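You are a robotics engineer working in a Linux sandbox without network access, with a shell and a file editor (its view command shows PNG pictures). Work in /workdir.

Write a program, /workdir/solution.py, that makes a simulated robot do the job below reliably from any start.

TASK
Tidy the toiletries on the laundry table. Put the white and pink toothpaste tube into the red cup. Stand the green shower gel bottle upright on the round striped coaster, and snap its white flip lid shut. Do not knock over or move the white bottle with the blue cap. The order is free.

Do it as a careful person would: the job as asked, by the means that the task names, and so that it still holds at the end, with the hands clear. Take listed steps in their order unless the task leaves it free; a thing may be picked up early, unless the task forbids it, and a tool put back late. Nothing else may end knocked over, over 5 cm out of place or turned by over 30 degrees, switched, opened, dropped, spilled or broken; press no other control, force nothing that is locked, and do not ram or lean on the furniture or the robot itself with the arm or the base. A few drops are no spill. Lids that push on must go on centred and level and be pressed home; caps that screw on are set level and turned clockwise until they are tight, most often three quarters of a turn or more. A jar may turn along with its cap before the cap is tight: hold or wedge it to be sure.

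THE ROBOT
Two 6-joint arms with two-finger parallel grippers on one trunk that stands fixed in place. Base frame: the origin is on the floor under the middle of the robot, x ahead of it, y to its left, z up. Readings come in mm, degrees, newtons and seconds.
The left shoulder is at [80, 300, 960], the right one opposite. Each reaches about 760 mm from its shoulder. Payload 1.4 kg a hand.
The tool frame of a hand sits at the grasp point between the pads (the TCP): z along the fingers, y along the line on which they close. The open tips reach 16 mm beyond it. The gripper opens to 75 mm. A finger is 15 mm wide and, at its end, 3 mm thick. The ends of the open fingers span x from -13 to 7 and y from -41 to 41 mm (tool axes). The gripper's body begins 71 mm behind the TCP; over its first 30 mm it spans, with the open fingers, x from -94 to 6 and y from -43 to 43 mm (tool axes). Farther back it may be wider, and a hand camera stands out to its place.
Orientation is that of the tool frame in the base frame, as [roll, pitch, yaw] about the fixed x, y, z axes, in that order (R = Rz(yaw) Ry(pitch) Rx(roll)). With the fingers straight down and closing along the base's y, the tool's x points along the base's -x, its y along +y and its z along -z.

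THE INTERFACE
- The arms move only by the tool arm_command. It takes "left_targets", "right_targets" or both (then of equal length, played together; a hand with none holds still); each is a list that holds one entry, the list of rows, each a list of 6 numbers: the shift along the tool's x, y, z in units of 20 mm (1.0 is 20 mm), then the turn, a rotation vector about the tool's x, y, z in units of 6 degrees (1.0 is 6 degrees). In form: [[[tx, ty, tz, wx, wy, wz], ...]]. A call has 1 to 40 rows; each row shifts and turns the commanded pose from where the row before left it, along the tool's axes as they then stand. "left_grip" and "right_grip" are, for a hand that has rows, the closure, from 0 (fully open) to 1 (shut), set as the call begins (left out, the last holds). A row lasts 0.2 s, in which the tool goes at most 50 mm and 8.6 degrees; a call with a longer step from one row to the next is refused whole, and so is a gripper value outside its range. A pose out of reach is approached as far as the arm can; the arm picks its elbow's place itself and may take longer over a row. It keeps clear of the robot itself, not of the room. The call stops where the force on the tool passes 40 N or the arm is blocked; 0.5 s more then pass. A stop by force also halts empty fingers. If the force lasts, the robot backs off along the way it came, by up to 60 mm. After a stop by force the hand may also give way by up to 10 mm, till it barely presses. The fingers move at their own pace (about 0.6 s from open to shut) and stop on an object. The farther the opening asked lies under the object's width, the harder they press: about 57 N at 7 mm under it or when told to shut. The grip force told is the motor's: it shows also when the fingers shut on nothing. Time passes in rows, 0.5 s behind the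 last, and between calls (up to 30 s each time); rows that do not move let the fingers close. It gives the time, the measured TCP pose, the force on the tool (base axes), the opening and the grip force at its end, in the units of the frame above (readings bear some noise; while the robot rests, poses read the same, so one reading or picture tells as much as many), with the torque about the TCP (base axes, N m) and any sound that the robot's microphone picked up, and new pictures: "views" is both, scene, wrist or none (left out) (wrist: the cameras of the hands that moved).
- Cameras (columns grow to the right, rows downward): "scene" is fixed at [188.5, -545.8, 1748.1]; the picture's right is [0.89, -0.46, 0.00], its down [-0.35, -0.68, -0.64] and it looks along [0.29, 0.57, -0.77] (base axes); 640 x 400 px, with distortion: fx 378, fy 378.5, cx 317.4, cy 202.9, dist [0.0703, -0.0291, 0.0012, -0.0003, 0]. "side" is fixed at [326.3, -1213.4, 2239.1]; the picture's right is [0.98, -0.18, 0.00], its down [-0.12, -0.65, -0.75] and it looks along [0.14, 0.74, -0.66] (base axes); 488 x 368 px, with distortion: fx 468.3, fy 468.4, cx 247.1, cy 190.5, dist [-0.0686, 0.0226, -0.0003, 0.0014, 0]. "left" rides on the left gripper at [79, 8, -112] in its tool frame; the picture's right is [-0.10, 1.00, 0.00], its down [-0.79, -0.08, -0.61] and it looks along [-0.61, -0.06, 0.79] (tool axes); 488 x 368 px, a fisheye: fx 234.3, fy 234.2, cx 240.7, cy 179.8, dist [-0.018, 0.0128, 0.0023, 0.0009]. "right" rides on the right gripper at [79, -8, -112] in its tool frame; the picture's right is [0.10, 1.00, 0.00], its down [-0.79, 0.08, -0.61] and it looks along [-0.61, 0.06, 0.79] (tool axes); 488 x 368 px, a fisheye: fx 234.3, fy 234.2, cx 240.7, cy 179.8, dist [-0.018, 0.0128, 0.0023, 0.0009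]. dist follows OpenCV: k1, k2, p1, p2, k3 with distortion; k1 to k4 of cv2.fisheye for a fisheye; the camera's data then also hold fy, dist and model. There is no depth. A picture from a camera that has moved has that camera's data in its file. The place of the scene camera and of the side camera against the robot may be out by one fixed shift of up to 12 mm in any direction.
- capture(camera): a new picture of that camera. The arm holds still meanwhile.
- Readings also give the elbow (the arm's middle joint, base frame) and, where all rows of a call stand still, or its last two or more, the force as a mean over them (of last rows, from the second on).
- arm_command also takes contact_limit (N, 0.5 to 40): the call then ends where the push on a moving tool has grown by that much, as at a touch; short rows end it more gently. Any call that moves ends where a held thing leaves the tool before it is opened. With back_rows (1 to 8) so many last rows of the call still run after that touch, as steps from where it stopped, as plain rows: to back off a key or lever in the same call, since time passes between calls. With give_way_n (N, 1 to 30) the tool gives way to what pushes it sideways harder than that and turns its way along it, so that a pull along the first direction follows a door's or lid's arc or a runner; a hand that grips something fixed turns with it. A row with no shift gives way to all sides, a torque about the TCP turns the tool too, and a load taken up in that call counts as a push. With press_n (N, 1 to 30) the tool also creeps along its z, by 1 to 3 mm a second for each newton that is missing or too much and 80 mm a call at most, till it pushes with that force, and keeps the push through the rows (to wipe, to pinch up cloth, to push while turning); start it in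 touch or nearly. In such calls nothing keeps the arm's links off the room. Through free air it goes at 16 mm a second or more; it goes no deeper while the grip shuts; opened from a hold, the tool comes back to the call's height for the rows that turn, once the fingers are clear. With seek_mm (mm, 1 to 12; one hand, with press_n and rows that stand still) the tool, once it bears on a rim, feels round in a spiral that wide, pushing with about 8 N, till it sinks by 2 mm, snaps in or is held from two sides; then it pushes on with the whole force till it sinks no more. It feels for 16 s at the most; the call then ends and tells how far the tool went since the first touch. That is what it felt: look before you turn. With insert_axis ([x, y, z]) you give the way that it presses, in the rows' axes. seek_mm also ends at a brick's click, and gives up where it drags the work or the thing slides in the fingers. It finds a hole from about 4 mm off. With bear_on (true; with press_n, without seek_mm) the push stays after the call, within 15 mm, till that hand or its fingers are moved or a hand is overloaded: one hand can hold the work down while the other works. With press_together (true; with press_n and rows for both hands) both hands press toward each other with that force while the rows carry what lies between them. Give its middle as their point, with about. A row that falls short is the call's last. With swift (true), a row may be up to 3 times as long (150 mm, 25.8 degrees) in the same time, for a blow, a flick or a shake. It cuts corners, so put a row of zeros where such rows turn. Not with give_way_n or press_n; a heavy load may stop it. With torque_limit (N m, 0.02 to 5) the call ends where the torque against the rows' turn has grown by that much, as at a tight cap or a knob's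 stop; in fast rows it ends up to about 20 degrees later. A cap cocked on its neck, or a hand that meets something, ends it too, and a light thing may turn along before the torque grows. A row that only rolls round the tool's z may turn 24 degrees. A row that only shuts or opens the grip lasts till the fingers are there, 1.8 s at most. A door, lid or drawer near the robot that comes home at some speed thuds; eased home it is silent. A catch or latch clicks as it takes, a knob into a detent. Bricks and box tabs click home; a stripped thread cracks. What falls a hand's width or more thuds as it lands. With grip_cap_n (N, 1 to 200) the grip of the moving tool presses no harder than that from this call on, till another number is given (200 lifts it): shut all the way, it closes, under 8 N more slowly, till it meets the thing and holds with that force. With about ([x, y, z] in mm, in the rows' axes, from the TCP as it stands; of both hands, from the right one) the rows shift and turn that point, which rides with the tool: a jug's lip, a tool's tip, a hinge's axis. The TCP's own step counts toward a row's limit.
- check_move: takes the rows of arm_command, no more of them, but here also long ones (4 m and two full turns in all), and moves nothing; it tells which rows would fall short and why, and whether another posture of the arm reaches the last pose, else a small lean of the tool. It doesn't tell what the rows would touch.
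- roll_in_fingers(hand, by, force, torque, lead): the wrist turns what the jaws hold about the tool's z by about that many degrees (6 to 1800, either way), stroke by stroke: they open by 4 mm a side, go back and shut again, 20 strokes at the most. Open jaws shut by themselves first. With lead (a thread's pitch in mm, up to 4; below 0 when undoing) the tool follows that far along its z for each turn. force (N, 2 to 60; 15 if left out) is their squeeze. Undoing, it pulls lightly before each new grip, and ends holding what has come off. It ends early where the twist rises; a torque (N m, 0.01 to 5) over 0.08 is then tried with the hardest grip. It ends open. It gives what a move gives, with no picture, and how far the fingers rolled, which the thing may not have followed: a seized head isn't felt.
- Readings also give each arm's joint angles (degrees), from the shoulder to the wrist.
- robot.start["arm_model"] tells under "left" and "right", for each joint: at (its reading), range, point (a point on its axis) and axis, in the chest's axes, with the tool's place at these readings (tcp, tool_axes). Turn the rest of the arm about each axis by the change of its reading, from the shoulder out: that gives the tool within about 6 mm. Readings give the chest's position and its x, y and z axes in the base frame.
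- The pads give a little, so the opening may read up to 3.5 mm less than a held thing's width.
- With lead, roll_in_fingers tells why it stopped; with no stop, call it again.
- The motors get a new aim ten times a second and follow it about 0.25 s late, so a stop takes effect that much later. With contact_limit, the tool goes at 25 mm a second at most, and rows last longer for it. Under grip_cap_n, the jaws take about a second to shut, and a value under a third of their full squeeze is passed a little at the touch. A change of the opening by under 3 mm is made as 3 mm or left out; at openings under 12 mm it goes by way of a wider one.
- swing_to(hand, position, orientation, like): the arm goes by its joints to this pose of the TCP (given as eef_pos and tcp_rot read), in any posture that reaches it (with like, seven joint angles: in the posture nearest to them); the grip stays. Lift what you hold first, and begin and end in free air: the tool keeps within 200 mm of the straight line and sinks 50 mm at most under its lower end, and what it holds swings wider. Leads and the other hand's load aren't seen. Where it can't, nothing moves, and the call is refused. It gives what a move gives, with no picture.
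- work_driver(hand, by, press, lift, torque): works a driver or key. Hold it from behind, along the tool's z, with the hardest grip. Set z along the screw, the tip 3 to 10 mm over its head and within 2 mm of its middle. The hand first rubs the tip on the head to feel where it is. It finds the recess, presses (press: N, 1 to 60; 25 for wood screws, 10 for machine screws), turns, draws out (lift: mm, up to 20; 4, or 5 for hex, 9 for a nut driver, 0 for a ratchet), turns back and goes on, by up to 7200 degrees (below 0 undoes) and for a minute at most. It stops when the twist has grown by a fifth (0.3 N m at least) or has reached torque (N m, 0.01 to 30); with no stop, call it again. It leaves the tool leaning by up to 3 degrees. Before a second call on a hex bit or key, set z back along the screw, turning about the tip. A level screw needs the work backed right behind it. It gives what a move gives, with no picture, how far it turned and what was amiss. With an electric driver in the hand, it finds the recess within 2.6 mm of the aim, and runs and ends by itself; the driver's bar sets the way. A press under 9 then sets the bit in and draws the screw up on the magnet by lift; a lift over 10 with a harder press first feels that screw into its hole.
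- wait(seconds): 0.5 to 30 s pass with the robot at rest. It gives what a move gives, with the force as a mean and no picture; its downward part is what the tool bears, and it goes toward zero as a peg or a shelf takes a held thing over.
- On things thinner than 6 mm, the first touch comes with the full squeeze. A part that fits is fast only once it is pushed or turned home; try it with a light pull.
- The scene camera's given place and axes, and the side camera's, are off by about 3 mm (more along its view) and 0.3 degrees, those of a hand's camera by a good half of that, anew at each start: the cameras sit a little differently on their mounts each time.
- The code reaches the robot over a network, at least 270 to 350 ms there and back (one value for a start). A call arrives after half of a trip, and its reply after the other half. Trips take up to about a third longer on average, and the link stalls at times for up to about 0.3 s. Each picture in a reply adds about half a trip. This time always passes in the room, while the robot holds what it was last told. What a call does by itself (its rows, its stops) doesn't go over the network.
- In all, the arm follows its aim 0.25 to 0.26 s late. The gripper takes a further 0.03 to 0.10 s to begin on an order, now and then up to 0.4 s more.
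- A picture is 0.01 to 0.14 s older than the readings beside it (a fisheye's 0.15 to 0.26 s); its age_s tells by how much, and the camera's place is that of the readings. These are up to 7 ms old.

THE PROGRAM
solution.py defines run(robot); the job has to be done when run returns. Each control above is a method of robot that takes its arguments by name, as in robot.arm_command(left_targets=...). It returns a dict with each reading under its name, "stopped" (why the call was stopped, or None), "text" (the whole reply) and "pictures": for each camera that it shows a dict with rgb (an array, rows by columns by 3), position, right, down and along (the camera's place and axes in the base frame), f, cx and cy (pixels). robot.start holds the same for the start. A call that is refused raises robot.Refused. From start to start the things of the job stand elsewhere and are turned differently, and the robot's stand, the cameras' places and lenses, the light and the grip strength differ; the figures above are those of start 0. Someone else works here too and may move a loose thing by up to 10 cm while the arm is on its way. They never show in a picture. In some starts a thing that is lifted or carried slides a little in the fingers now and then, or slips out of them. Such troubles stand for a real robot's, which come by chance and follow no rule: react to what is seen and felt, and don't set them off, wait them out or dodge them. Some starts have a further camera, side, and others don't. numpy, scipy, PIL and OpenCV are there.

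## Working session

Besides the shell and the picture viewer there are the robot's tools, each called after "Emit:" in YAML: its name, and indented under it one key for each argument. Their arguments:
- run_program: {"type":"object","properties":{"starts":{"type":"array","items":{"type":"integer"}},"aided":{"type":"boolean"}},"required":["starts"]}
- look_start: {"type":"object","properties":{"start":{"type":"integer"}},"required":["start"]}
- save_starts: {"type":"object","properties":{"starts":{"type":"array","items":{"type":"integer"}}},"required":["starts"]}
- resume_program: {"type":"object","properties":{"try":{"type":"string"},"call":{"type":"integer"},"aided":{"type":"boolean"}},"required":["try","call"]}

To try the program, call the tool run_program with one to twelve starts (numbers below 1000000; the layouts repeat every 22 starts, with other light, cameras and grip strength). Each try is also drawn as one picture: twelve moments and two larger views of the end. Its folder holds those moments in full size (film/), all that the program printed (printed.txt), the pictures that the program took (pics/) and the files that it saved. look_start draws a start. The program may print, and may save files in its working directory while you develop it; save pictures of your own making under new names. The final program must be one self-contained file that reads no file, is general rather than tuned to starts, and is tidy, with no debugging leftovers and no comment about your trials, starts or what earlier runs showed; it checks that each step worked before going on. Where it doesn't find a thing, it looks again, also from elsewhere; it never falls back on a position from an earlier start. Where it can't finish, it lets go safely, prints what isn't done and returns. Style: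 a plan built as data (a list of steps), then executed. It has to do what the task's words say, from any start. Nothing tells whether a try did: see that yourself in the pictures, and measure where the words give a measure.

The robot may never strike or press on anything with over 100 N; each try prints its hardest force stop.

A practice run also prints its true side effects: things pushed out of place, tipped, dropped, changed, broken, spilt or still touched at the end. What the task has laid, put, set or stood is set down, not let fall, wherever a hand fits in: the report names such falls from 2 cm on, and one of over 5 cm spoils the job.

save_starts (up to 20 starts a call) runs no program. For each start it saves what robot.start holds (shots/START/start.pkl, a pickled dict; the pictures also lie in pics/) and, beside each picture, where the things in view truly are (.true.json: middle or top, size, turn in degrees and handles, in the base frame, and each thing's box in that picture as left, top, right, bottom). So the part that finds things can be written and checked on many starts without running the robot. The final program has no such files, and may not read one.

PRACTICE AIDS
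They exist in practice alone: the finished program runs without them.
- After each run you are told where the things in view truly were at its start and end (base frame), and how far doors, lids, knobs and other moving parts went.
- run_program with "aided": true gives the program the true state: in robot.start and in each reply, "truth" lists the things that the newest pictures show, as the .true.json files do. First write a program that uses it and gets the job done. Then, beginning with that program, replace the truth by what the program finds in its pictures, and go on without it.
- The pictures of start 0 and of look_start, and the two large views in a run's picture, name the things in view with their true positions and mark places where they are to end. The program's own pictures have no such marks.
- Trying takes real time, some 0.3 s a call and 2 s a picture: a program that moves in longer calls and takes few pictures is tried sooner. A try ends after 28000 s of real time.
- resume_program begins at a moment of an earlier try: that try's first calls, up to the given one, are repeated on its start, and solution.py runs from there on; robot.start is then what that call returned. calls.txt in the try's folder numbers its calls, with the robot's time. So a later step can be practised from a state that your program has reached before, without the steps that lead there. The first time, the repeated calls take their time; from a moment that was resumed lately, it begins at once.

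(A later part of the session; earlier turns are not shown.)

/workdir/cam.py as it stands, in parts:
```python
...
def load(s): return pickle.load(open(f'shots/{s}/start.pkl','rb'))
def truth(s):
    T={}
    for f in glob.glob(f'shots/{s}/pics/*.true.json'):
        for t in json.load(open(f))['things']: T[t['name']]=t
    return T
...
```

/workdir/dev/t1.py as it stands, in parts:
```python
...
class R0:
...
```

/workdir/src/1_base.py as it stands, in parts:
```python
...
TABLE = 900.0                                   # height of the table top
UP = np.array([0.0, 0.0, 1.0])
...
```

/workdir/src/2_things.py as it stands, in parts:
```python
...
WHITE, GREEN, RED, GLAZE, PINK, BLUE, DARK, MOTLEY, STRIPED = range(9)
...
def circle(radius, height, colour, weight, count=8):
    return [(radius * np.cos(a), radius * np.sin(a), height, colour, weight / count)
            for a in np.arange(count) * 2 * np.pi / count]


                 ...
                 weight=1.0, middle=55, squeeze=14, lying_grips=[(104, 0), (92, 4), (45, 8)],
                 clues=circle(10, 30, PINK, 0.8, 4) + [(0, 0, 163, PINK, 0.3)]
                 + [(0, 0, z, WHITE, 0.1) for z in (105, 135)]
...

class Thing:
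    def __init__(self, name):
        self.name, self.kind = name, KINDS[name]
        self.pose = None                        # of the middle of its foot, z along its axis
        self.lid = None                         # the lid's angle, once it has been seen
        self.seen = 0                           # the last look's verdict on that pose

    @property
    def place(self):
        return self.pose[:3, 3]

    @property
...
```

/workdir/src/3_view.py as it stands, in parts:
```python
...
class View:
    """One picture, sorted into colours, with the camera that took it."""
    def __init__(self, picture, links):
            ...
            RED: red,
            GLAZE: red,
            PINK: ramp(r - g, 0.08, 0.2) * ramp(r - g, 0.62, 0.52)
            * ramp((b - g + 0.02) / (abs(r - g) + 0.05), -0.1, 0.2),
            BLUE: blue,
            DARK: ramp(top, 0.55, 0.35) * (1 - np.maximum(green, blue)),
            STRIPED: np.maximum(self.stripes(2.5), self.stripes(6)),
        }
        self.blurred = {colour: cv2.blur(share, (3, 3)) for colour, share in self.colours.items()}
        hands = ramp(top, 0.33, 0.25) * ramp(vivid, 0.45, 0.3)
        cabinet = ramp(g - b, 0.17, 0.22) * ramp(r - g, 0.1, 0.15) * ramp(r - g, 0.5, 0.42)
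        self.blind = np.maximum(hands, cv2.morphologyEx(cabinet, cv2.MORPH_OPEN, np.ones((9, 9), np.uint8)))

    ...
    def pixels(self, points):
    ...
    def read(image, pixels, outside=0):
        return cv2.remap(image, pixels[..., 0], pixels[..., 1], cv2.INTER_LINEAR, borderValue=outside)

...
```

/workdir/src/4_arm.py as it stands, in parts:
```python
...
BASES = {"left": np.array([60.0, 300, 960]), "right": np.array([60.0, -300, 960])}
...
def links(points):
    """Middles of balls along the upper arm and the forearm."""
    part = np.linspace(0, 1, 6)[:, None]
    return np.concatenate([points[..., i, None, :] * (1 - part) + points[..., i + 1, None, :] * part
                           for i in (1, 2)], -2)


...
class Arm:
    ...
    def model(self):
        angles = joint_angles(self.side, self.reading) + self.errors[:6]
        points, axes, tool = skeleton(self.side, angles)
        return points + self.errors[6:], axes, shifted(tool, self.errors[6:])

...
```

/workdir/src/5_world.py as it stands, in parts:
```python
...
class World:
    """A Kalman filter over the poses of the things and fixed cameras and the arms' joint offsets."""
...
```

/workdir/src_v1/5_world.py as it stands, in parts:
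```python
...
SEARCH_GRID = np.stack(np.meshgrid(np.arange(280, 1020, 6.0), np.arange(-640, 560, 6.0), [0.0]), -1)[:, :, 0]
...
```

```bash
cd /workdir && cat src/6_ways.py src/7_choices.py
```

```text
# ---------------------------------------------------------------- finding a way

class Room:
    """Tells how clear a pose is and finds ways between poses."""

    def __init__(self, world):
        self.world, self.random = world, np.random.default_rng(1)
        self.first_places = {}
        self.note_table()

    def note_table(self):
        """Takes the corners of the table's part in use from where the things were first seen."""
        self.first_places = {**{thing: thing.place for thing in self.world.known}, **self.first_places}
        places = np.array([*self.first_places.values()]).reshape(-1, 3)
        self.low, self.high = places.min(0, initial=1000), places.max(0, initial=-1000)

    def free(self, spots, thing):
        """Which of these spots lie on the table, well clear of all but this thing."""
        inside = ((spots > self.low - 12) & (spots < self.high + 12))[..., :2].all(-1)
        gaps = [other.distance(spots) for other in self.world.known if other is not thing]
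        return inside & (np.min(gaps, 0) > 50)

    def furniture(self, points):
        """Distance to the zones beside, behind and above the work."""
        x, y, z = np.moveaxis(points, -1, 0)
        left, right = max(420, self.high[1] + 130), min(-385, self.low[1] - 115)
        return np.min([left - y, 890 - x,
                       np.maximum.reduce([y - right, 340 - x, z - 1180]),
                       np.maximum.reduce([left - 100 - y, 240 - x, 1285 - z]),
                       np.maximum(690 - x, 1285 - z)], 0)

    def clearance(self, arm, tools, opening, load=None, ignore=None, underway=False):
        """For poses of the tool: how far the arm and its load (thing, grip) keep from all else.

        Underway, the other arm counts where it is. At work it will be at home, and the fingers
        may come close to the table.
        """
        middles, radii = arm.balls(tools, opening)
        if load is not None:
            ignore, grip = load
            skin = placed(tools, apply(grip, ignore.skin()))
            middles = np.concatenate([middles, skin], -2)
            radii = np.r_[radii, np.zeros(skin.shape[-2])]
        coaster = self.world.things["coaster"]
        ground = middles[..., 2] - TABLE + 5
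        if coaster.pose is not None:
            ground = np.minimum(ground, coaster.distance(middles))
        if not underway:
            ground[..., :2 * len(FINGER_BALLS)] += 25
        gaps = [thing.distance(middles) for thing in self.world.known if thing not in (ignore, coaster)]
        other = next(other for other in self.world.arms.values() if other is not arm)
        centres, sizes = other.balls(other.pose if underway else other.home, FULLY_OPEN)
        gaps.append((cdist(middles.reshape(-1, 3), centres) - sizes - 10).min(1).reshape(ground.shape))
        return (np.min([ground, self.furniture(middles), *gaps], 0) - radii).min(-1)

    def stopovers(self, arm, start, goal):
        """Poses that a way from start to goal might pass through; a load stays over the table."""
        ends, count, draw = np.array([start, goal]), 60, self.random.uniform
        near = [shifted(backed(ends, back), up * UP) for back in (0, 60) for up in (0, 40, 110)][1:]
        line = between(start, goal, 5, 2)
        some = line[self.random.integers(len(line), size=count)]
        places = some[:, :3, 3] + draw([-130, -130, 0], [60, 130, 0], (count, 3))
        places[:, 2] += 230 * draw(0, 1, count) ** 2
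        heading = bearing(places - arm.base) + draw(-35, 35, count)
        if arm.held is None:
            axes = pointing(heading, draw(10, 70, count))
        else:
            axes = turn("z", (heading - bearing(some[:, :3, 1]) + 90)[:, None]) @ some[:, :3, :3]
        poses = np.concatenate([*near, pose(places, axes)])
        nearest = -np.inf if arm.held is None else min(self.low[0], *ends[:, 0, 3]) - 15
        return poses[(np.hypot(*(poses[:, :2, 3] - arm.base[:2]).T) > 170) & (poses[:, 0, 3] > nearest)]

    def way(self, arm, goal, opening):
        """Poses that lead the tool to the goal, as clear of everything as can be had."""
        ends, load = np.array([arm.pose, goal]), arm.held and (arm.held, arm.grip)

        def spare(poses):
            return (self.clearance(arm, poses, opening, load, underway=True),
                    arm.leeway(poses, arm.weight))

        def passable(poses, margin):
            (gap, leeway), away = spare(poses), effort(poses[:, None], ends)
            return ((gap > (end_gaps - 2 + 0.2 * away).min(1, initial=margin))
                    & (leeway > (end_leeway - 0.5 + 0.03 * away).min(1, initial=2)))

        end_gaps, end_leeway = spare(ends)
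        for margin in (28, 28, 18, 18, 10, 10):
            nodes = self.stopovers(arm, *ends)
            nodes = np.concatenate([ends, nodes[passable(nodes, margin)]])
            height = np.maximum(nodes[:, 2, 3] - ends[:, 2, 3].min(), 0) * (load is not None)
            cost = effort(nodes[:, None], nodes) * (1 + np.add.outer(height, height) / 150) + 30
            path = cheapest_path(cost, lambda a, b: passable(between(*nodes[[a, b]], 12, 4), margin).all())
            if path:
                return list(nodes[path])
        raise Trouble(f"no clear way for the {arm.side} arm")


def cheapest_path(cost, is_open):
    """The nodes after node 0, up to node 1, on the cheapest path whose legs are all open."""
    shut, opened = 1e6, set()
    while True:
        total, onward = dijkstra(cost, indices=1, return_predecessors=True)
        if total[0] >= shut:
            return None
        path = [0]
        while path[-1] != 1:
            path.append(onward[path[-1]])
        for a, b in sorted(set(zip(path, path[1:])) - opened):
            if not is_open(a, b):
                cost[a, b] = cost[b, a] = shut
                break
            opened.add((a, b))
        else:
            return path[1:]


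# ---------------------------------------------------------------- where to grip, where to let go

Aims = namedtuple("Aims", "final entry cost")           # poses of a thing; it comes in by entry
Carry = namedtuple("Carry", "cost arm grasp")
Release = namedtuple("Release", "cost final entry")     # poses of the tool
STAND_OFF = 65.0                                        # the hand comes and goes straight this far
HOVER = 25.0
NEAR = 14.0                                             # a pose this near needs no new look
HANDY = np.array([470.0, 0, TABLE])                     # both hands can turn every way near here
FOLDED = 20                                             # a lid open no wider can be pressed from above
LID_FRONT = np.array([0, -12, 187.5])                   # where the fingers meet the folded lid
YAWS = pose(axes=turn("z", np.arange(0, 360, 10)[:, None]))


def aims_at(arm, places, options):
    """Aims for an upright thing, turned any way, at or under these places.

    An option is (lean, shift, depth, rise, price): leaning and shifted toward the arm, to spare
    its reach, the foot ends depth under the place and comes in from rise over it.
    """
    places = np.reshape(places, (-1, 3))
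    ahead, aims = pose(places, turn("z", bearing(places - arm.base)[:, None]))[:, None], []
    for lean, shift, depth, rise, price in options:
        T = (ahead @ pose([-shift, 0, 0], turn("y", -lean)) @ YAWS).reshape(-1, 4, 4)
        aims.append((backed(T, depth), backed(T, -rise), np.full(len(T), float(price))))
    return Aims(*map(np.concatenate, zip(*aims)))


def on_coaster(room, arm, thing):
    return aims_at(arm, room.world.things["coaster"].place + COASTER_TOP * UP,
                   [(0, 0, 0, HOVER, 0), (0, 9, 0, HOVER, 15), (4, 9, 0, HOVER, 30)])


def in_cup(room, arm, thing):
    return aims_at(arm, room.world.things["cup"].place + CUP_RIM * UP,
                   [(0, 0, 81, 20, 0), (8, 5, 81, 22, 4), (15, 10, 80, 24, 10),
                    (22, 12, 71, 25, 22), (0, 0, 68, 20, 30), (30, 12, 60, 28, 45)])


def right_below(room, arm, thing):
    spot = np.r_[thing.place[:2], TABLE]
    rise = np.clip(thing.place[2] - TABLE, 8, HOVER)
    return aims_at(arm, spot, [(0, 0, 0, rise, 0 if room.free(spot, thing) else np.inf)])


def table_spots(room):
    x, y = grid(np.arange(room.low[0], room.high[0], 35), np.arange(room.low[1], room.high[1], 35))
    spots = np.stack([x, y, TABLE + 0 * x], -1)
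    return spots[np.linalg.norm(spots - HANDY, axis=1).argsort()]


def stood_handy(room, arm, thing):
    spots = table_spots(room)
    aims = aims_at(arm, spots[room.free(spots, thing)][:40], [(0, 0, 0, HOVER, 0)])
    return aims._replace(cost=np.linalg.norm(aims.final[:, :3, 3] - HANDY, axis=1) / 10)


def laid_handy(room, arm, thing):
    """Aims for laying a thing down near the robot, its foot toward it, to be stood up from there."""
    spots, middle = table_spots(room)[:60], 85 * UP
    lying = next(group for group in thing.postures() if abs(group[0][2, 2]) < 0.5)
    lying = max(lying, key=lambda T: T[2, :2] @ thing.pose[2, :2])
    turned = YAWS @ shifted(lying, -apply(lying, middle) * [1, 1, 0])
    final = shifted(turned, (spots - TABLE * UP)[:, None]).reshape(-1, 4, 4)
    final = final[room.free(placed(final, np.outer([0, 1, 2], middle)), thing).all(1)]
    outward = placed(final, [middle])[:, 0] - arm.base
    cost = np.linalg.norm(outward, axis=1) / 5 - 60 * (unit(outward) * final[:, :3, 2]).sum(1)
    return Aims(final, shifted(final, HOVER * UP), cost - cost.min(initial=np.inf))


def standing_grasps(thing):
    """Poses of the tool in which its fingers can shut on the thing, and what speaks against each."""
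    heights, deeper = ((158,), 8) if thing.name == "bottle" else ((112, 124), 0)
    heading, dip, height = grid(np.arange(0, 360, 10.0), np.arange(0, 65, 7.5), heights)
    tools = backed(pose(apply(thing.pose, np.outer(height, UP)), pointing(heading, dip)), -deeper)
    askew = np.degrees(np.arccos(np.clip(abs(tools[:, :3, 1] @ thing.pose[:3, 1]), 0, 1)))
    if thing.name == "bottle":
        return tools, 12 * ramp(askew, 35, 10) + abs(dip - 25) / 5
    cost = askew / 2 + abs(dip - 25) / 5 + (height - 112) / 4
    return tools[askew < 36], cost[askew < 36]


def lying_grasps(room, thing):
    """The same for a thing that lies: across its axis, with the open tips just over the table."""
    heights, prices = np.array(thing.kind["lying_grips"], float).T
    which, flip, slant, tilt = grid(range(len(heights)), (0, 180), range(-60, 61, 10), range(-18, 19, 6))
    axes = pointing(bearing(thing.pose[:3, 2]), 90) @ turn("zyx", np.c_[flip, slant, tilt])
    tools = pose(apply(thing.pose, np.outer(heights[which], UP)), axes)
    tips, coaster = placed(tools, OPEN_TIPS), room.world.things["coaster"]
    ground = TABLE + (0 if coaster.pose is None else COASTER_TOP * (coaster.distance(tips) < 8))
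    back = np.maximum((ground + 3 - tips[..., 2]).max(1), 0) / -axes[:, 2, 2]
    cost = prices[which] + abs(slant) / 10 + abs(tilt) / 2 + 15 * ramp(back, 5, 12)
    return shifted(tools, -back[:, None] * axes[..., 2])[back < 12], cost[back < 12]


def tightness(leeway, gap):
    """What speaks against poses that leave little leeway or clearance."""
    return np.where((leeway > 1.5) & (gap > 6),
                    25 * ramp(leeway, 15, 0) ** 2 + 40 * ramp(gap, 35, 5) ** 2, np.inf)


def detour(start, poses):
    """What speaks against going to these poses rather than staying at the start."""
    way = effort(start, poses)
    return way / 25 + 5 * ramp(way, NEAR, 2 * NEAR)


def best_release(room, arm, thing, grip, aims, start, limit=np.inf):
    """The best way to bring the thing, so held, to one of the aims, or None."""
    final, entry, best = aims.final @ inverse(grip), aims.entry @ inverse(grip), None
    ways = np.array([final, entry, backed(final, STAND_OFF)])
    leeway = arm.leeway(ways, np.array([0, thing.kind["weight"], 0])[:, None, None]).min(0)
    cost = aims.cost + detour(start, entry)
    at_least = cost + tightness(leeway, np.inf)
    for k in np.array_split(at_least.argsort()[:150], 6):
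        k = k[at_least[k] < limit]
        if len(k):
            gap = np.minimum(room.clearance(arm, ways[:, k], 60, ignore=thing).min(0),
                             room.clearance(arm, shifted(entry[k], 30 * UP), 0, (thing, grip)))
            total = cost[k] + tightness(leeway[k], gap)
            if total.min() < limit:
                limit, n = total.min(), k[total.argmin()]
                best = Release(limit, final[n], entry[n])
    return best


def best_carry(room, thing, goal):
    """The best arm and grasp with which to bring the thing to its goal, or None."""
    best, limit = None, np.inf
    tools, own_cost = lying_grasps(room, thing) if thing.lies else standing_grasps(thing)
    ways = np.array([tools, shifted(tools, HOVER * UP), backed(tools, STAND_OFF)])
    for arm in room.world.arms.values():
        leeway = arm.leeway(ways, np.array([0, thing.kind["weight"], 0])[:, None, None]).min(0)
        k, aims = np.flatnonzero(leeway > 0), goal(room, arm, thing)
        if not len(k) or not len(aims.cost):
            continue
        gap = room.clearance(arm, ways[:, k], FULLY_OPEN, ignore=thing).min(0)
        cost = own_cost[k] + tightness(leeway[k], gap) + detour(arm.pose, ways[2, k])
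        for grasp, so_far in zip(tools[k[cost.argsort()]], np.sort(cost)):
            if so_far >= limit:
                break
            grip = inverse(grasp) @ thing.pose
            release = best_release(room, arm, thing, grip, aims, grasp, limit - so_far)
            if release:
                limit = so_far + release.cost
                best = Carry(limit, arm, grasp)
    return best


def lid_arc(bottle, axes, angles):
    """Poses of the tool whose fingertips lie on the outside of the lid at these angles."""
    tips = apply(bottle.pose, [HINGE + turn("x", -angle) @ [0, -29, 7.4] for angle in angles])
    return pose(tips[:, None] - axes @ FINGERTIP, axes)


def cheapest(options):
    """The arm and the pose of least cost, from (arm, poses, costs) for each arm."""
    arm, poses, cost = min(options, key=lambda option: option[2].min())
    if cost.min() == np.inf:
        raise Trouble("no arm reaches the lid")
    return arm, poses[cost.argmin()]


def folds(room, bottle):
    """For each arm: poses behind the open lid from which to fold it down, and their costs."""
    aside, dip = grid(np.arange(-60, 61, 10.0), np.arange(15, 61, 5.0))
    for arm in room.world.arms.values():
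        axes = pointing(bearing(bottle.place - arm.base) + aside, dip)
        low, high = lid_arc(bottle, axes, [0, bottle.lid])
        start = shifted(high, 35 * bottle.pose[:3, :3] @ turn("x", -bottle.lid) @ UP)
        ways = np.array([low, high, start, shifted(high, HOVER * UP)])
        tight = tightness(arm.leeway(ways).min(0), room.clearance(arm, ways, 0, ignore=bottle).min(0))
        yield arm, start, tight + abs(dip - 30) / 5 + detour(arm.pose, start)


def presses(room, bottle):
    """For each arm: poses in which the shut fingers lie flat on the lid's front rim, and their costs.

    The wrist can press hardest with the hand turned far aside.
    """
    for arm in room.world.arms.values():
        heading = bearing(bottle.place - arm.base) + np.arange(-65, 66, 2.5)
        from_hinge = -np.cos((heading - bearing(bottle.pose[:3, 1])) * RAD)
        axes = pointing(heading, 1 + 4 * from_hinge)
        touch = pose(apply(bottle.pose, LID_FRONT) - axes @ FINGER_FLANK, axes)
        ways = np.array([touch, shifted(touch, HOVER * UP)])
        leeway = np.minimum(arm.leeway(ways).min(0), arm.leeway(touch, -30) + 2)
        tight = tightness(leeway, room.clearance(arm, ways, 0, ignore=bottle).min(0))
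        strength = MOST_WIND_UP / abs(levers(arm.side, touch, FINGER_FLANK) / STIFFNESS).max(-1)
        yield arm, touch, (tight + detour(arm.pose, ways[1])) / 5 - strength + 2 * from_hinge
```

```bash
cd /workdir && cat src/8_work.py src/9_plan.py; cat dev/log.py dev/t1.py dev/t2.py dev/replay.py; cat mk.sh lg.sh ev.sh last.sh cam.py
```

```text
# ---------------------------------------------------------------- doing the work

LOOKOUTS = [(-30, 320, 60), (30, 320, 60), (0, 420, 45)]        # heading, reach and dip of the hand
LAST_LEG = 110.0                                # this far from its goal, the hand stops for a look
EMPTY = 1.5                                     # fingers that are less open hold nothing
LOOSENED = 18.0                                 # a thing that has slid this far is gripped anew


class Worker:
    def __init__(self, robot):
        self.world = World(robot)
        self.room = Room(self.world)
        self.arms = list(self.world.arms.values())
        self.bottle, self.tube, self.cup, self.coaster = (
            self.world.things[name] for name in ("bottle", "tube", "cup", "coaster"))
        self.withdrawn = False                  # both hands are at home and have looked from there
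        self.lid_clicked = False

    # ------------------------------------------------------------ going and looking

    def travel(self, arm, goal, opening=None, short_by=0.0):
        self.withdrawn = False
        way = [arm.pose, *self.room.way(arm, goal, arm.opening if opening is None else opening)]
        poses = np.concatenate([between(a, b, 10, 3) for a, b in zip(way, way[1:])])
        left = np.r_[np.cumsum(effort(poses[:0:-1], poses[-2::-1]))[::-1], 0]
        stride = 2 if arm.held else 3
        poses = poses[left >= short_by] if left[0] > 1.6 * short_by else poses
        arm.move(poses[::-stride][::-1], stride=40, opening=opening)

    def park(self, arm):
        if effort(arm.pose, arm.home) > 40:
            self.travel(arm, arm.home)

    def feel(self, arm):
        """Makes sure that the hand still has what it took."""
        arm.play([], still=3)
        if arm.opening < EMPTY:
            raise Trouble(f"the {self.world.release(arm).name} has slipped out of the fingers")

    def look(self, arm, *things):
        """Looks from where the arm is; these things must not be gone."""
        if arm.held:
            self.feel(arm)
        self.world.look(arm)
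        if arm.held and arm.held.seen < 1:
            self.feel(arm)
        for thing in things:
            if thing.seen < 0:
                raise Trouble(f"the {thing.name} is no longer where it was")

    def approach(self, choose, things, opening=None):
        """Goes to the pose that choose names and looks from there, until the choice stays the same."""
        for visit in range(10):
            arm, ready, choice = choose()
            if visit and effort(arm.pose, ready) < NEAR:
                arm.settle(ready)
                return arm, choice
            for other in self.arms:
                if other is not arm:
                    self.park(other)
            self.travel(arm, ready, opening, LAST_LEG)
            self.look(arm, *things)
        raise Trouble("the things don't keep still")

    def survey(self):
        """Draws both hands back and looks at everything."""
        if not self.world.known:
            self.world.look()
            self.room.note_table()
        for arm in self.arms:
            self.park(arm)
        self.world.look(*self.arms)
        self.world.drop_denied()
        self.room.note_table()
        self.withdrawn = True

    def find(self):
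        """Surveys the table and, while a thing is missing, looks for it from elsewhere."""
        self.survey()
        for arm, (heading, reach, dip) in itertools.product(self.arms, LOOKOUTS):
            if not self.all_found():
                place = arm.base + turn("z", heading) @ [reach, 0, 200]
                with suppress(Trouble):
                    self.park(next(other for other in self.arms if other is not arm))
                    self.travel(arm, pose(place, pointing(heading, dip)))
                    self.world.look(arm)
                    self.room.note_table()

    def recover(self):
        """After trouble: looks at what has happened, and again with the hands drawn back."""
        for arm in self.arms:
            if effort(arm.pose, arm.home) > 40:
                arm.send([])
                self.world.look(arm)
                try:
                    self.park(arm)
                except Trouble:
                    arm.send([shifted(backed(arm.pose, 40), 20 * UP)], stride=10)
        with suppress(Trouble):
            self.survey()

    # ------------------------------------------------------------ the lid

    def note_click(self, arm):
        if arm.clicked:
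            self.lid_clicked, self.bottle.lid = True, 0

    def fold_lid(self):
        def choose():
            arm, start = cheapest(folds(self.room, self.bottle))
            return arm, start, start[None, :3, :3]

        arm, axes = self.approach(choose, [self.bottle], opening=0)
        if self.bottle.lid > FOLDED:
            arc = lid_arc(self.bottle, axes, np.arange(self.bottle.lid, 9, -10))[:, 0]
            arm.clicked = False
            arm.move(arc, stride=6)
            arm.settle(arc[-1], within=3)
            self.note_click(arm)
            arm.move([shifted(arc[-1], HOVER * UP)], stride=10)
            self.look(arm, self.bottle)

    def press_lid(self):
        def choose():
            if self.bottle.lid > FOLDED or self.bottle.lies:
                raise Trouble("the lid isn't ready to be pressed")
            arm, touch = cheapest(presses(self.room, self.bottle))
            return arm, shifted(touch, HOVER * UP), touch

        arm, touch = self.approach(choose, [self.bottle], opening=0)
        arm.clicked = False
        arm.move([shifted(touch, 8 * UP)], stride=8)
        arm.settle(shifted(touch, 8 * UP))
        arm.move([touch], stride=4)
        for force in np.arange(3, 42, 2.5):
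            stopped = arm.send([touch], lift=-force, still=2)
            off = arm.pose[:3, 3] - touch[:3, 3]
            if stopped or arm.clicked or np.hypot(*off[:2]) > 10 or off[2] < -12 - force * 0.6:
                break
        self.note_click(arm)
        arm.move([touch])
        arm.move([shifted(touch, HOVER * UP)], stride=10)
        self.look(arm, self.bottle)

    # ------------------------------------------------------------ carrying

    def take_up(self, thing, goals):
        """Grips the thing so that it can be brought to the first of the goals that allows it."""
        def choose():
            for goal in goals:
                carry = best_carry(self.room, thing, goal)
                if carry:
                    return carry.arm, backed(carry.grasp, STAND_OFF), carry.grasp
            raise Trouble(f"no arm can take the {thing.name}")

        arm, grasp = self.approach(choose, [thing], opening=FULLY_OPEN)
        arm.move([backed(grasp, 25)], stride=12)
        arm.settle(backed(grasp, 25), within=3)
        arm.move([grasp], stride=8)
        arm.settle(grasp)
        arm.fingers(0, grip_cap_n=thing.kind["squeeze"])
        if arm.opening < EMPTY:
            arm.fingers(FULLY_OPEN)
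            arm.move([backed(grasp, STAND_OFF)], stride=10)
            raise Trouble(f"the fingers missed the {thing.name}")
        arm.held, arm.grip = thing, inverse(arm.pose) @ thing.pose
        arm.send([shifted(arm.pose, HOVER * UP)], stride=6)
        return arm

    def set_down(self, arm, goals, target):
        """Brings the held thing to the first of the goals that its grip allows."""
        thing = arm.held

        def choose():
            for goal in goals:
                aims = goal(self.room, arm, thing)
                release = len(aims.cost) and best_release(self.room, arm, thing, arm.grip, aims, arm.pose)
                if release:
                    return arm, release.entry, release
            raise Trouble(f"the {thing.name} can't be put down as it is held")

        _, release = self.approach(choose, target)
        almost = shifted(release.final, 8 * UP)
        arm.move([almost], stride=8)
        arm.settle(almost, within=3)
        arm.move([shifted(release.final, -2 * UP)], lift=0, stride=4, still=2)
        self.let_go(arm)

    def let_go(self, arm):
        arm.send([], lift=0, trim=np.zeros(6))
        arm.fingers(min(arm.opening + 40, FULLY_OPEN))
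        self.world.release(arm)
        arm.move([backed(shifted(arm.pose, 4 * UP), STAND_OFF)], stride=10)
        self.world.look(arm)

    def carry(self, thing, goal, *target):
        """Carries the thing to its goal or, failing that, to where it can be taken up better."""
        goals = [goal, stood_handy, laid_handy]
        arm = self.take_up(thing, goals if thing.lies else goals[:2])
        held_at = inverse(arm.grip)[:3, 3]
        for attempt in range(5):
            try:
                self.look(arm)
                slid = np.linalg.norm(inverse(arm.grip)[:3, 3] - held_at)
                first = [right_below] if slid > LOOSENED and not thing.lies else []
                if attempt < 3:
                    return self.set_down(arm, first + goals, target)
                return self.set_down(arm, [right_below, *goals[1:]], [])
            except Trouble as trouble:
                if arm.held is None:
                    raise
                print(f"while carrying the {thing.name}: {trouble}")
        height = apply(arm.pose @ arm.grip, thing.skin())[:, 2].min() - TABLE
        arm.send([shifted(arm.pose, -height * UP)], stride=5, contact_limit=8)
        self.let_go(arm)

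    # ------------------------------------------------------------ checks

    def knows(self, names):
        return all(self.world.things[name].pose is not None for name in names)

    def all_found(self):
        return self.knows(KINDS)

    def bottle_on_coaster(self):
        foot = apply(inverse(self.coaster.pose), self.bottle.place)
        return self.bottle.seen >= 0 and self.bottle.lean < 6 and np.hypot(*foot[:2]) < 20

    def tube_in_cup(self):
        foot = apply(inverse(self.cup.pose), self.tube.place)
        return self.tube.seen >= 0 and not self.tube.lies and np.hypot(*foot[:2]) < 35 and foot[2] < 50


# ---------------------------------------------------------------- the plan

Step = namedtuple("Step", "goal needs tries do done")

PLAN = [
    Step("find the things", [], 4, Worker.find, Worker.all_found),
    Step("have the gel bottle upright for its lid", ["bottle"], 4,
         lambda w: w.carry(w.bottle, stood_handy), lambda w: w.lid_clicked or not w.bottle.lies),
    Step("fold the flip lid down", ["bottle"], 5, Worker.fold_lid, lambda w: w.bottle.lid <= FOLDED),
    Step("snap the flip lid shut", ["bottle"], 4, Worker.press_lid, lambda w: w.lid_clicked),
    Step("stand the gel bottle on the coaster", ["bottle", "coaster"], 10,
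         lambda w: w.carry(w.bottle, on_coaster, w.coaster), Worker.bottle_on_coaster),
    Step("put the toothpaste tube into the cup", ["tube", "cup"], 10,
         lambda w: w.carry(w.tube, in_cup, w.cup), Worker.tube_in_cup),
    Step("draw the hands back and look over the work", [], 6, Worker.survey, lambda w: w.withdrawn),
]


def run(robot):
    worker, tried = Worker(robot), Counter()

    def is_done(step):
        return worker.knows(step.needs) and step.done(worker)

    def is_due(step):
        return worker.knows(step.needs) and tried[step.goal] < step.tries and not is_done(step)

    while step := next(filter(is_due, PLAN), None):
        tried[step.goal] += 1
        try:
            step.do(worker)
        except (Trouble, robot.Refused) as trouble:
            print(f"{step.goal}: {trouble}")
            worker.recover()
    left = [step.goal for step in PLAN if not is_done(step)]
    print("Not done: " + "; ".join(left) if left else "All done.")

# ---- development logging (not part of the final program)
import pickle, copy, sys, time
_log=open('log.txt','w',buffering=1)
def L(*a): print(*a,file=_log)
_looks=[]
class _Spy:
    def __init__(s,r): s.r=r; s.start=r.start; s.n=0; s.truth=tr(r.start); s.pics={}; s.t=0
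    def capture(s,**k):
        o=s.r.capture(**k); s.n+=1; s.truth.update(tr(o)); s.fresh.update(tr(o)); s.pics[k['camera']]=s.n; return o
    def arm_command(s,**k):
        o=s.r.arm_command(**k); s.n+=1; s.t=o['t']; return o
    def __getattr__(s,n): return getattr(s.r,n)
def snapshot(w):
    d=dict(doubt=w.doubt.copy(),cams={c.name:c.pose.copy() for c in w.cameras})
    d['things']={n:{k:copy.deepcopy(v) for k,v in vars(t).items() if k!='kind'} for n,t in w.things.items()}
    d['arms']={n:{k:(v.name if isinstance(v,Thing) else copy.deepcopy(v)) for k,v in vars(a).items() if k not in('robot','reply')} for n,a in w.arms.items()}
    return d
def errs(w,T):
    o=''
    for n,t in w.things.items():
        if t.pose is None: o+=' | %s LOST'%n[:3]; continue
        o+=' | %s%s'%(n[:3],['?','','!'][t.seen])
        if NAMES[n] in T:
            q=T[NAMES[n]]; e=apply(t.pose,{'bottle':87.5,'tube':82.3,'cup':44.7,'coaster':4,'cleaner':103}[n]*UP)-q['centre']
            o+=' %.0f %.0f %.0f'%tuple(e+0.01)
            if n in('bottle','tube'): o+=' l%.0f/%s'%(t.lean,q['tilt'])
        else: o+=' @%.0f %.0f %.0f l%.0f'%(*t.place,t.lean)
    return o+' | lid %s/%s'%(w.things['bottle'].lid,T.get('shower gel bottle flip lid',{}).get('now'))
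_look=World.look
def look(w,*arms,**k):
    r=w.robot; r.pics={}; r.fresh={}; before=snapshot(w); t0=time.process_time()
    out=_look(w,*arms,**k)
    _looks.append(dict(before=before,arms=[a.side for a in arms],pics=r.pics,truth=r.fresh)); pickle.dump(_looks,open('looks.pkl','wb'))
    L('LOOK%d #%d %s %.1fs'%(len(_looks)-1,r.n,''.join(a.side[0] for a in arms),time.process_time()-t0)+errs(w,r.fresh))
    return out
World.look=look
_send=Arm.send
def send(a,way,**k):
    st=_send(a,way,**k); e=difference(a.pose,way[-1]) if len(way) else np.zeros(6)
    L('   %s#%d t%.0f %s n%d'%(a.side[0],a.robot.n,a.robot.t,sys._getframe(2 if sys._getframe(1).f_code.co_name=='move' else 1).f_code.co_name,len(way)),a.pose[:3,3].round().astype(int),'e',e[:3].round(),'%.1f'%(np.linalg.norm(e[3:])/RAD),'lift %.0f'%a.lift,'Fz',a.reply[a.side+'_wrist_force'][2],'op',a.opening,a.reply[a.side+'_grasp_force'],state(a.reply,'BT' if a.held is None else a.held.name[0].upper()) if a.held or 'lid' in sys._getframe(1).f_code.co_name else '',brief(a.reply))
    return st
Arm.send=send
_run=run
def run(robot): _run(_Spy(robot))
import sys,time; sys.path[:0]=['/workdir']
from cam import *
import glob as G
for f in sorted(G.glob('/workdir/src/[1-5]*.py')): exec(compile(open(f).read(),f,'exec'))
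NAMES={'bottle':'shower gel bottle','tube':'toothpaste tube','cup':'glazed cup','coaster':'beaded coaster','cleaner':'cream cleaner'}
class R0:
    def __init__(s,d): s.start=d
if __name__=='__main__':
  for s in range(int(sys.argv[1]),int(sys.argv[2])):
    d=load(s); T=truth(s)
    if len(sys.argv)>3: d['pictures'].pop('side')
    w=World(R0(d)); t0=time.process_time(); w.look(pictures=d['pictures']); o='%2d %.1fs'%(s,time.process_time()-t0)
    for n,t in w.things.items():
        if t.pose is None: o+=' | %s LOST'%n; continue
        e=t.place[:2]-T[NAMES[n]]['centre'][:2]; g,sh=w.match(t)
        o+=' | %s %3.0f %3.0f %.2f%s'%(n[:3],*e,g/max(sh,1),['?','','!'][t.seen])
        if n in('bottle','tube'): o+=' y%4.0f%s'%((bearing(t.pose[:3,0])-T[NAMES[n]]['yaw']+180)%360-180,' LYING' if t.lean>10 else '')
    print(o,'lid',w.things['bottle'].lid)
# offline: plans from true places for saved starts
import sys,time; sys.path[:0]=['/workdir']
from cam import *
import glob as G
for f in sorted(G.glob('/workdir/src/[1-9]*.py')): exec(compile(open(f).read(),f,'exec'))
np.set_printoptions(precision=1,suppress=True,linewidth=200)
NAMES={'bottle':'shower gel bottle','tube':'toothpaste tube','cup':'glazed cup','coaster':'beaded coaster','cleaner':'cream cleaner'}
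class R0:
    def __init__(s,d): s.start=d
def hd(arm,T): 
    z=T[:3,2]; return '%s h%4.0f d%3.0f'%(arm.side[0],(bearing(z)-bearing(T[:3,3]-arm.base)+180)%360-180,-np.degrees(np.arcsin(z[2])))
def true_world(s):
    d=load(s); T=truth(s); w=World(R0(d))
    for n,t in w.things.items(): t.pose=pose(T[NAMES[n]]['centre'][:2]+[900],turn('z',T[NAMES[n]]['yaw']))
    w.things['bottle'].lid=70; room=Room(w); room.note_table(); return w,room
if __name__=='__main__':
  for s in range(int(sys.argv[1]),int(sys.argv[2])):
    w,room=true_world(s); t0=time.process_time(); o='%2d'%s
    for a in w.arms.values():
        g=pose(a.base+[200,0,170],pointing(0,50))
        try: o+=' park%d'%len(room.way(a,g,75))
        except Trouble as e: o+=' NOPARK'
        a.reading=g
    B=w.things['bottle']; p=cheapest(presses(room,B)); assert cheapest(folds(room,B))
    if p: T=p[1]; o+=' | lid '+hd(p[0],T)+' %2.0fN'%(MOST_WIND_UP/abs(levers(p[0].side,T,FINGERTIP)/STIFFNESS).max())
    else: o+=' | NOPUSH'
    B.lid=0
    for t,goal in ((B,on_coaster),(w.things['tube'],in_cup)):
        c=best_carry(room,t,goal)
        if not c: o+=' | %s NONE'%t.name; continue
        a=c.arm; grip=inverse(c.grasp)@t.pose; r=best_release(room,a,t,grip,goal(room,a,t),c.grasp); home=a.reading
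        o+=' | %s c%3.0f %s -> %s'%(t.name[:3],c.cost,hd(a,c.grasp),hd(a,r.final))
        try:
            n=len(room.way(a,backed(c.grasp,STAND_OFF),75)); a.reading=shifted(c.grasp,HOVER*UP); a.held,a.grip=t,grip
            way=room.way(a,r.entry,20); o+=' way %d,%d up%3.0f'%(n,len(way),max(T[2,3] for T in way)-c.grasp[2,3])
        except Trouble as e: o+=' NOWAY'
        a.held=None; a.reading=home; t.pose=r.final@grip; o+=' lean%2.0f lw%2.0f'%(t.lean,min(a.leeway(r.final),a.leeway(r.entry)))
    print(o,'%.1fs'%(time.process_time()-t0))
# replay.py RUNDIR|START [look numbers]: re-runs looks from their snapshots with the present code
import sys,time; sys.path[:0]=['/workdir']
from cam import *
import glob as G, copy
for f in sorted(G.glob('/workdir/src/[1-9]*.py')): exec(compile(open(f).read(),f,'exec'))
exec(open('/workdir/dev/xlib.py').read())
src=open('/workdir/dev/log.py').read(); exec(src[src.index('def errs'):src.index('_look=World')])
class R0:
    def __init__(s,d): s.start=d
def restore(d,l,drop=()):
    st={'pictures':{c:pic(f'{d}/pics/000_{c}.png') for c in ('scene','side','left','right') if G.glob(f'{d}/pics/000_{c}.png')}}
    for a in ('left','right'): st.update({a+'_eef_pos':[300,0,900],a+'_tcp_rot':[0,0,0],a+'_opening':75})
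    w=World(R0(st)); b=l['before']; w.doubt=b['doubt'].copy()
    for c in w.cameras: c.pose=b['cams'][c.name].copy()
    for n,t in w.things.items(): vars(t).update(copy.deepcopy(b['things'][n]))
    for n,a in w.arms.items():
        vars(a).update(copy.deepcopy(b['arms'][n])); a.held=a.held and w.things[a.held]
    w.cameras=[c for c in w.cameras if c.name not in drop]
    return w
def relook(d,l,drop=()):
    w=restore(d,l,drop); w.look(*[w.arms[a] for a in l['arms']],pictures={c:pic(f) for c,f in l['files'].items()}); return w
def overlay(w,out,k=2):
    ims=[]
    for v in w.views.values():
        im=cv2.resize(np.ascontiguousarray(v.lens['rgb'][:,:,::-1]),None,fx=k,fy=k,interpolation=cv2.INTER_CUBIC)
        for t in w.known:
            P,o,off,sure,ln,_=v.edges(t,w.known,3)
            if len(P):
                for (x,y),su,of in zip(v.pixels(P),sure,off): cv2.circle(im,(int((x+.5)*k),int((y+.5)*k)),1,(0,255,0) if su>.3 and abs(of)<1.5 else (0,0,255),-1)
        ims.append(im)
    if out: sheet(ims,2,out)
    return ims
if __name__=='__main__':
    d=sys.argv[1] if '/' in sys.argv[1] else rundir(sys.argv[1]); L=looks(d)
    for k in [int(a) for a in sys.argv[2:] if a.isdigit()] or range(len(L)):
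        t0=time.process_time(); w=relook(d,L[k],['side'] if 'x' in sys.argv else ()); print(k,''.join(a[0] for a in L[k]['arms']),'%.1fs'%(time.process_time()-t0),errs(w,L[k]['truth']))
        if 'v' in sys.argv: overlay(w,'/workdir/viz/o.png',1.4)
        if 'm' in sys.argv:
            for t in w.known: print('    ',t.name,[(*(int(x) for x in v.match(t,w.known)),*(int(x) for x in v.colour_match(t,w.known))) for v in w.views.values()])
#!/bin/bash
# mk.sh            -> final program;   mk.sh dev/x.py -> library + experiment
cd /workdir
if [ -z "$1" ]; then cat src/[1-9]*.py > solution.py; else cat src/[1-9]*.py dev/xlib.py "$1" > solution.py; fi
python3 -c "
s=open('solution.py').read().rstrip()+'\n'; open('solution.py','w').write(s); compile(s,'solution.py','exec')"
#!/bin/bash
# lg.sh START [RUN]: the log of that start in the newest run
d=$(ls -d /workdir/runs/${2}*_start$1 | tail -1); echo "== $d"; cut -c1-${W:-200} $d/log.txt
#!/bin/bash
# ev.sh [RUN]: short digest of each try of a run
r=${1:-$(ls /workdir/runs | tail -1 | cut -c1-3)}
for d in $(ls -d /workdir/runs/${r}_*); do echo "== $d: click at $(grep click $d/log.txt | grep -o 'lift [-0-9.]*' | tr '\n' ' ')"; grep -E "stopped|reach" $d/log.txt | cut -c1-60,100-230; done
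#!/bin/bash
# print the log of the newest run (or of runs matching $1)
for d in $(ls -d /workdir/runs/${1:-$(ls /workdir/runs | tail -1 | cut -c1-3)}*); do echo "== $d"; cut -c1-${W:-230} $d/printed.txt; done
import numpy as np, cv2, pickle, json, glob
def load(s): return pickle.load(open(f'shots/{s}/start.pkl','rb'))
def truth(s):
    T={}
    for f in glob.glob(f'shots/{s}/pics/*.true.json'):
        for t in json.load(open(f))['things']: T[t['name']]=t
    return T
def proj(p,P):
    P=np.asarray(P,float); R=np.array([p['right'],p['down'],p['along']])
    c=(P-np.asarray(p['position']))@R.T
    k=p['dist']
    if p['model']=='fisheye':
        r=np.hypot(c[...,0],c[...,1])+1e-9; th=np.arctan2(r,c[...,2]); t2=th*th
        d=th*(1+t2*(k[0]+t2*(k[1]+t2*(k[2]+t2*k[3]))))/r
        x,y=c[...,0]*d,c[...,1]*d
    else:
        a,b=c[...,0]/c[...,2],c[...,1]/c[...,2]; r2=a*a+b*b; g=1+r2*(k[0]+r2*(k[1]+r2*k[4]))
        x=a*g+2*k[2]*a*b+k[3]*(r2+2*a*a); y=b*g+k[2]*(r2+2*b*b)+2*k[3]*a*b
    return np.stack([p['f']*x+p['cx'],p['fy']*y+p['cy']],-1)
def crop(im,c,h,w=None,k=4,gam=1.0):
    w=w or h
    M=np.array([[k,0,-k*(c[0]-w)],[0,k,-k*(c[1]-h)]],float)
    o=cv2.warpAffine(im,M,(int(2*w*k),int(2*h*k)),flags=cv2.INTER_CUBIC)
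    if gam!=1: o=(255*(o/255.)**gam).astype(np.uint8)
    return o
def pic(f):
    p=json.load(open(f[:-4]+'.json')); p['rgb']=cv2.imread(f)[:,:,::-1].copy()
    for k in ('position','right','down','along','dist'): p[k]=np.array(p[k],float)
    return p
def sheet(ims,n,out,scale=1):
    h=max(i.shape[0] for i in ims); w=max(i.shape[1] for i in ims)
    ims=[cv2.copyMakeBorder(i,0,h-i.shape[0],0,w-i.shape[1],0) for i in ims]
    while len(ims)%n: ims.append(np.zeros_like(ims[0]))
    o=np.vstack([np.hstack(ims[i:i+n]) for i in range(0,len(ims),n)])
    if scale!=1: o=cv2.resize(o,None,fx=scale,fy=scale,interpolation=cv2.INTER_AREA)
    cv2.imwrite(out,o)
def rectify(p,P,span,size=(300,560),up=(0,0,1.)):
    C=p['position']; d=np.asarray(P,float)-C; D=np.linalg.norm(d); d/=D
    r=np.cross(d,up); r/=np.linalg.norm(r); u=np.cross(r,d)
    k=span/size[1]
    x,y=np.meshgrid((np.arange(size[0])-size[0]/2)*k,(size[1]/2-np.arange(size[1]))*k)
    uv=proj(p,np.asarray(P)+x[...,None]*r+y[...,None]*u).astype(np.float32)
    return cv2.remap(p['rgb'][:,:,::-1],uv[...,0],uv[...,1],cv2.INTER_CUBIC)
def looks(d):
    L=pickle.load(open(d+'/looks.pkl','rb')); fs=[f for f in sorted(glob.glob(d+'/pics/*.png')) if not f.split('/')[-1].startswith('000')]
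    for l in L: l['files']={c:fs.pop(0) for c in l['pics']}
    return L
def rundir(s,run=''): return sorted(glob.glob(f'/workdir/runs/{run}*_start{s}'))[-1]
```

```bash
cd /workdir && export OPENBLAS_NUM_THREADS=1 && cat dev/xlib.py && python3 - <<'E'
import re
p='src/2_things.py'; s=open(p).read()
old=s[s.index("                 clues=circle(10, 30, PINK, 0.8, 4)"):s.index("}\n\n\nclass Thing")]
new='''                 clues=circle(15, 30, PINK, 1.0, 6) + [(0, 0, 163, PINK, 0.5)]
                 + [(0, 0, z, WHITE, 0.1) for z in (105, 135)]
                 + [(0, 0, z, PINK, -0.4) for z in (-30, 110, 195)]
                 + circle(48, 30, PINK, -0.8, 6)),
'''
s=s.replace(old,new); open(p,'w').write(s)
p='src/3_view.py'; s=open(p).read()
s=s.replace('''for colour, share in self.colours.items()}
''','''for colour, share in self.colours.items()}
        self.blurred[PINK] = cv2.dilate(self.colours[PINK], np.ones((3, 3), np.uint8))
''')
open(p,'w').write(s)
E
cat > dev/t5.py <<'E'
# rank of the true tube peak
import sys,time; sys.path[:0]=['/workdir','/workdir/dev']
from t1 import *
def ranks(clues,dil=True):
    out=[]
    for key,(w,T) in W.items():
        score=np.zeros(SEARCH_GRID.shape[:2],np.float32)
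        for view in w.views.values():
            here=sum(weight*view.read(view.blurred[colour],view.pixels(SEARCH_GRID+np.array(spot)+TABLE*UP)) for *spot,colour,weight in clues)
            score=np.maximum(np.maximum(score,here),0.7*score+0.3*here)
        c=np.array(T['toothpaste tube']['centre'][:2]); top=score.max()
        for r in range(9):
            at=np.unravel_index(score.argmax(),score.shape); v=score[at]
            if np.hypot(*(SEARCH_GRID[at][:2]-c))<28: break
            score[np.linalg.norm(SEARCH_GRID-SEARCH_GRID[at],axis=-1)<45]=0
        out.append((key,r,v,v/top))
    return out
W={}
for s in range(40):
  for x in (0,1):
    d=load(s); T=truth(s)
    if x: d['pictures'].pop('side')
    w=World(R0(d)); hiding=np.concatenate([links(a.model()[0]) for a in w.arms.values()])
    w.views={n:View(p,hiding) for n,p in d['pictures'].items() if n not in BASES}
    W[(s,x)]=(w,T)
base=circle(15,30,PINK,1.0,6)+[(0,0,163,PINK,0.5)]+[(0,0,z,WHITE,0.1) for z in (105,135)]+[(0,0,z,PINK,-0.4) for z in (-30,110,195)]
for name,cl in [('base',base),('ring48',base+circle(48,30,PINK,-0.8,6)),('ring40',base+circle(40,30,PINK,-1,8)),('ring40w',base+circle(38,30,PINK,-1.6,8))]:
    o=ranks(cl); print(name,np.bincount([r for k,r,v,q in o]),[(k,r,round(float(v),2),round(float(q),2)) for k,r,v,q in o if r>1 or q<0.55 or v<0.25])
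E
python3 dev/t5.py
```

```text
np.set_printoptions(precision=1,suppress=True,linewidth=200)
NAMES={'bottle':'shower gel bottle','tube':'toothpaste tube','cup':'glazed cup','coaster':'beaded coaster','cleaner':'cream cleaner'}
def tr(reply): return {t['name']:t for t in reply.get('truth',[])}
def brief(r): return ' / '.join(l for l in r['text'].split('\n') if not l.startswith(('right_','left_','chest','t:','left joints','right joints')))
def say(tag,arm,goal=None):
    r=arm.reply; e=difference(arm.pose,arm.pose if goal is None else goal)
    print(tag,arm.side[0],'t',r['t'],'at',arm.pose[:3,3],'err',e[:3],e[3:]/RAD,'F',arm.force,'op',arm.opening,r[arm.side+'_grasp_force'],brief(r))
def seed(w,reply):
    T=tr(reply)
    for n,t in w.things.items():
        if NAMES[n] in T:
            t.pose=pose(list(T[NAMES[n]]['centre'][:2])+[900],turn('z',T[NAMES[n]]['yaw'])); w.forget(t,spread(.5,.5,.5,.3,.3,1))
def state(reply,which='B'):
    T=tr(reply); o=''
    for k,n in (('B','shower gel bottle'),('T','toothpaste tube'),('C','glazed cup')):
        if n in T and k in which: o+=' %s%s y%d tilt %s'%(k,[int(v) for v in T[n]['centre']],T[n]['yaw'],T[n]['tilt'])
    if 'shower gel bottle flip lid' in T: o+=' lid %s'%T['shower gel bottle flip lid']['now']
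    return o
def report(w,*arms):
    for a in arms: print('   offs',a.offsets/RAD,'rest',a.rest[:3],a.rest[3:]/RAD,'true-read',a.pose[:3,3]-a.reading[:3,3],[(t.name[:3],)+tuple(int(x) for x in w.views[a].match(t,w.known)) for t in w.known], 'lid',w.things['bottle'].lid)
def settle(arm,goal,n=2,**kw):
    for i in range(n):
        if apart(arm.pose,goal)[0]<1.2: break
        arm.send([goal],still=1,**kw)
base [67  1  4  3  4  0  0  0  1] [((7, 1), 2, 0.82, 0.9), ((9, 0), 4, 1.03, 0.9), ((9, 1), 2, 0.9, 0.92), ((10, 0), 4, 1.06, 0.91), ((10, 1), 3, 0.83, 0.87), ((13, 1), 4, 0.81, 0.8), ((24, 0), 3, 0.91, 0.91), ((24, 1), 2, 0.91, 0.91), ((25, 0), 2, 0.93, 0.78), ((29, 1), 8, 0.53, 0.54), ((32, 0), 4, 0.92, 0.81), ((32, 1), 3, 0.92, 0.91)]
ring48 [71  5  3  0  0  0  0  0  1] [((13, 1), 2, 0.81, 0.89), ((25, 0), 2, 0.93, 0.78), ((25, 1), 2, 0.93, 0.78), ((29, 1), 8, 0.53, 0.56)]
ring40 [75  2  2  0  0  0  0  0  1] [((25, 0), 2, 0.93, 0.88), ((25, 1), 2, 0.93, 0.88), ((29, 1), 8, 0.5, 0.57)]
ring40w [77  2  0  0  0  0  0  0  1] [((29, 1), 8, 0.5, 0.65)]
```

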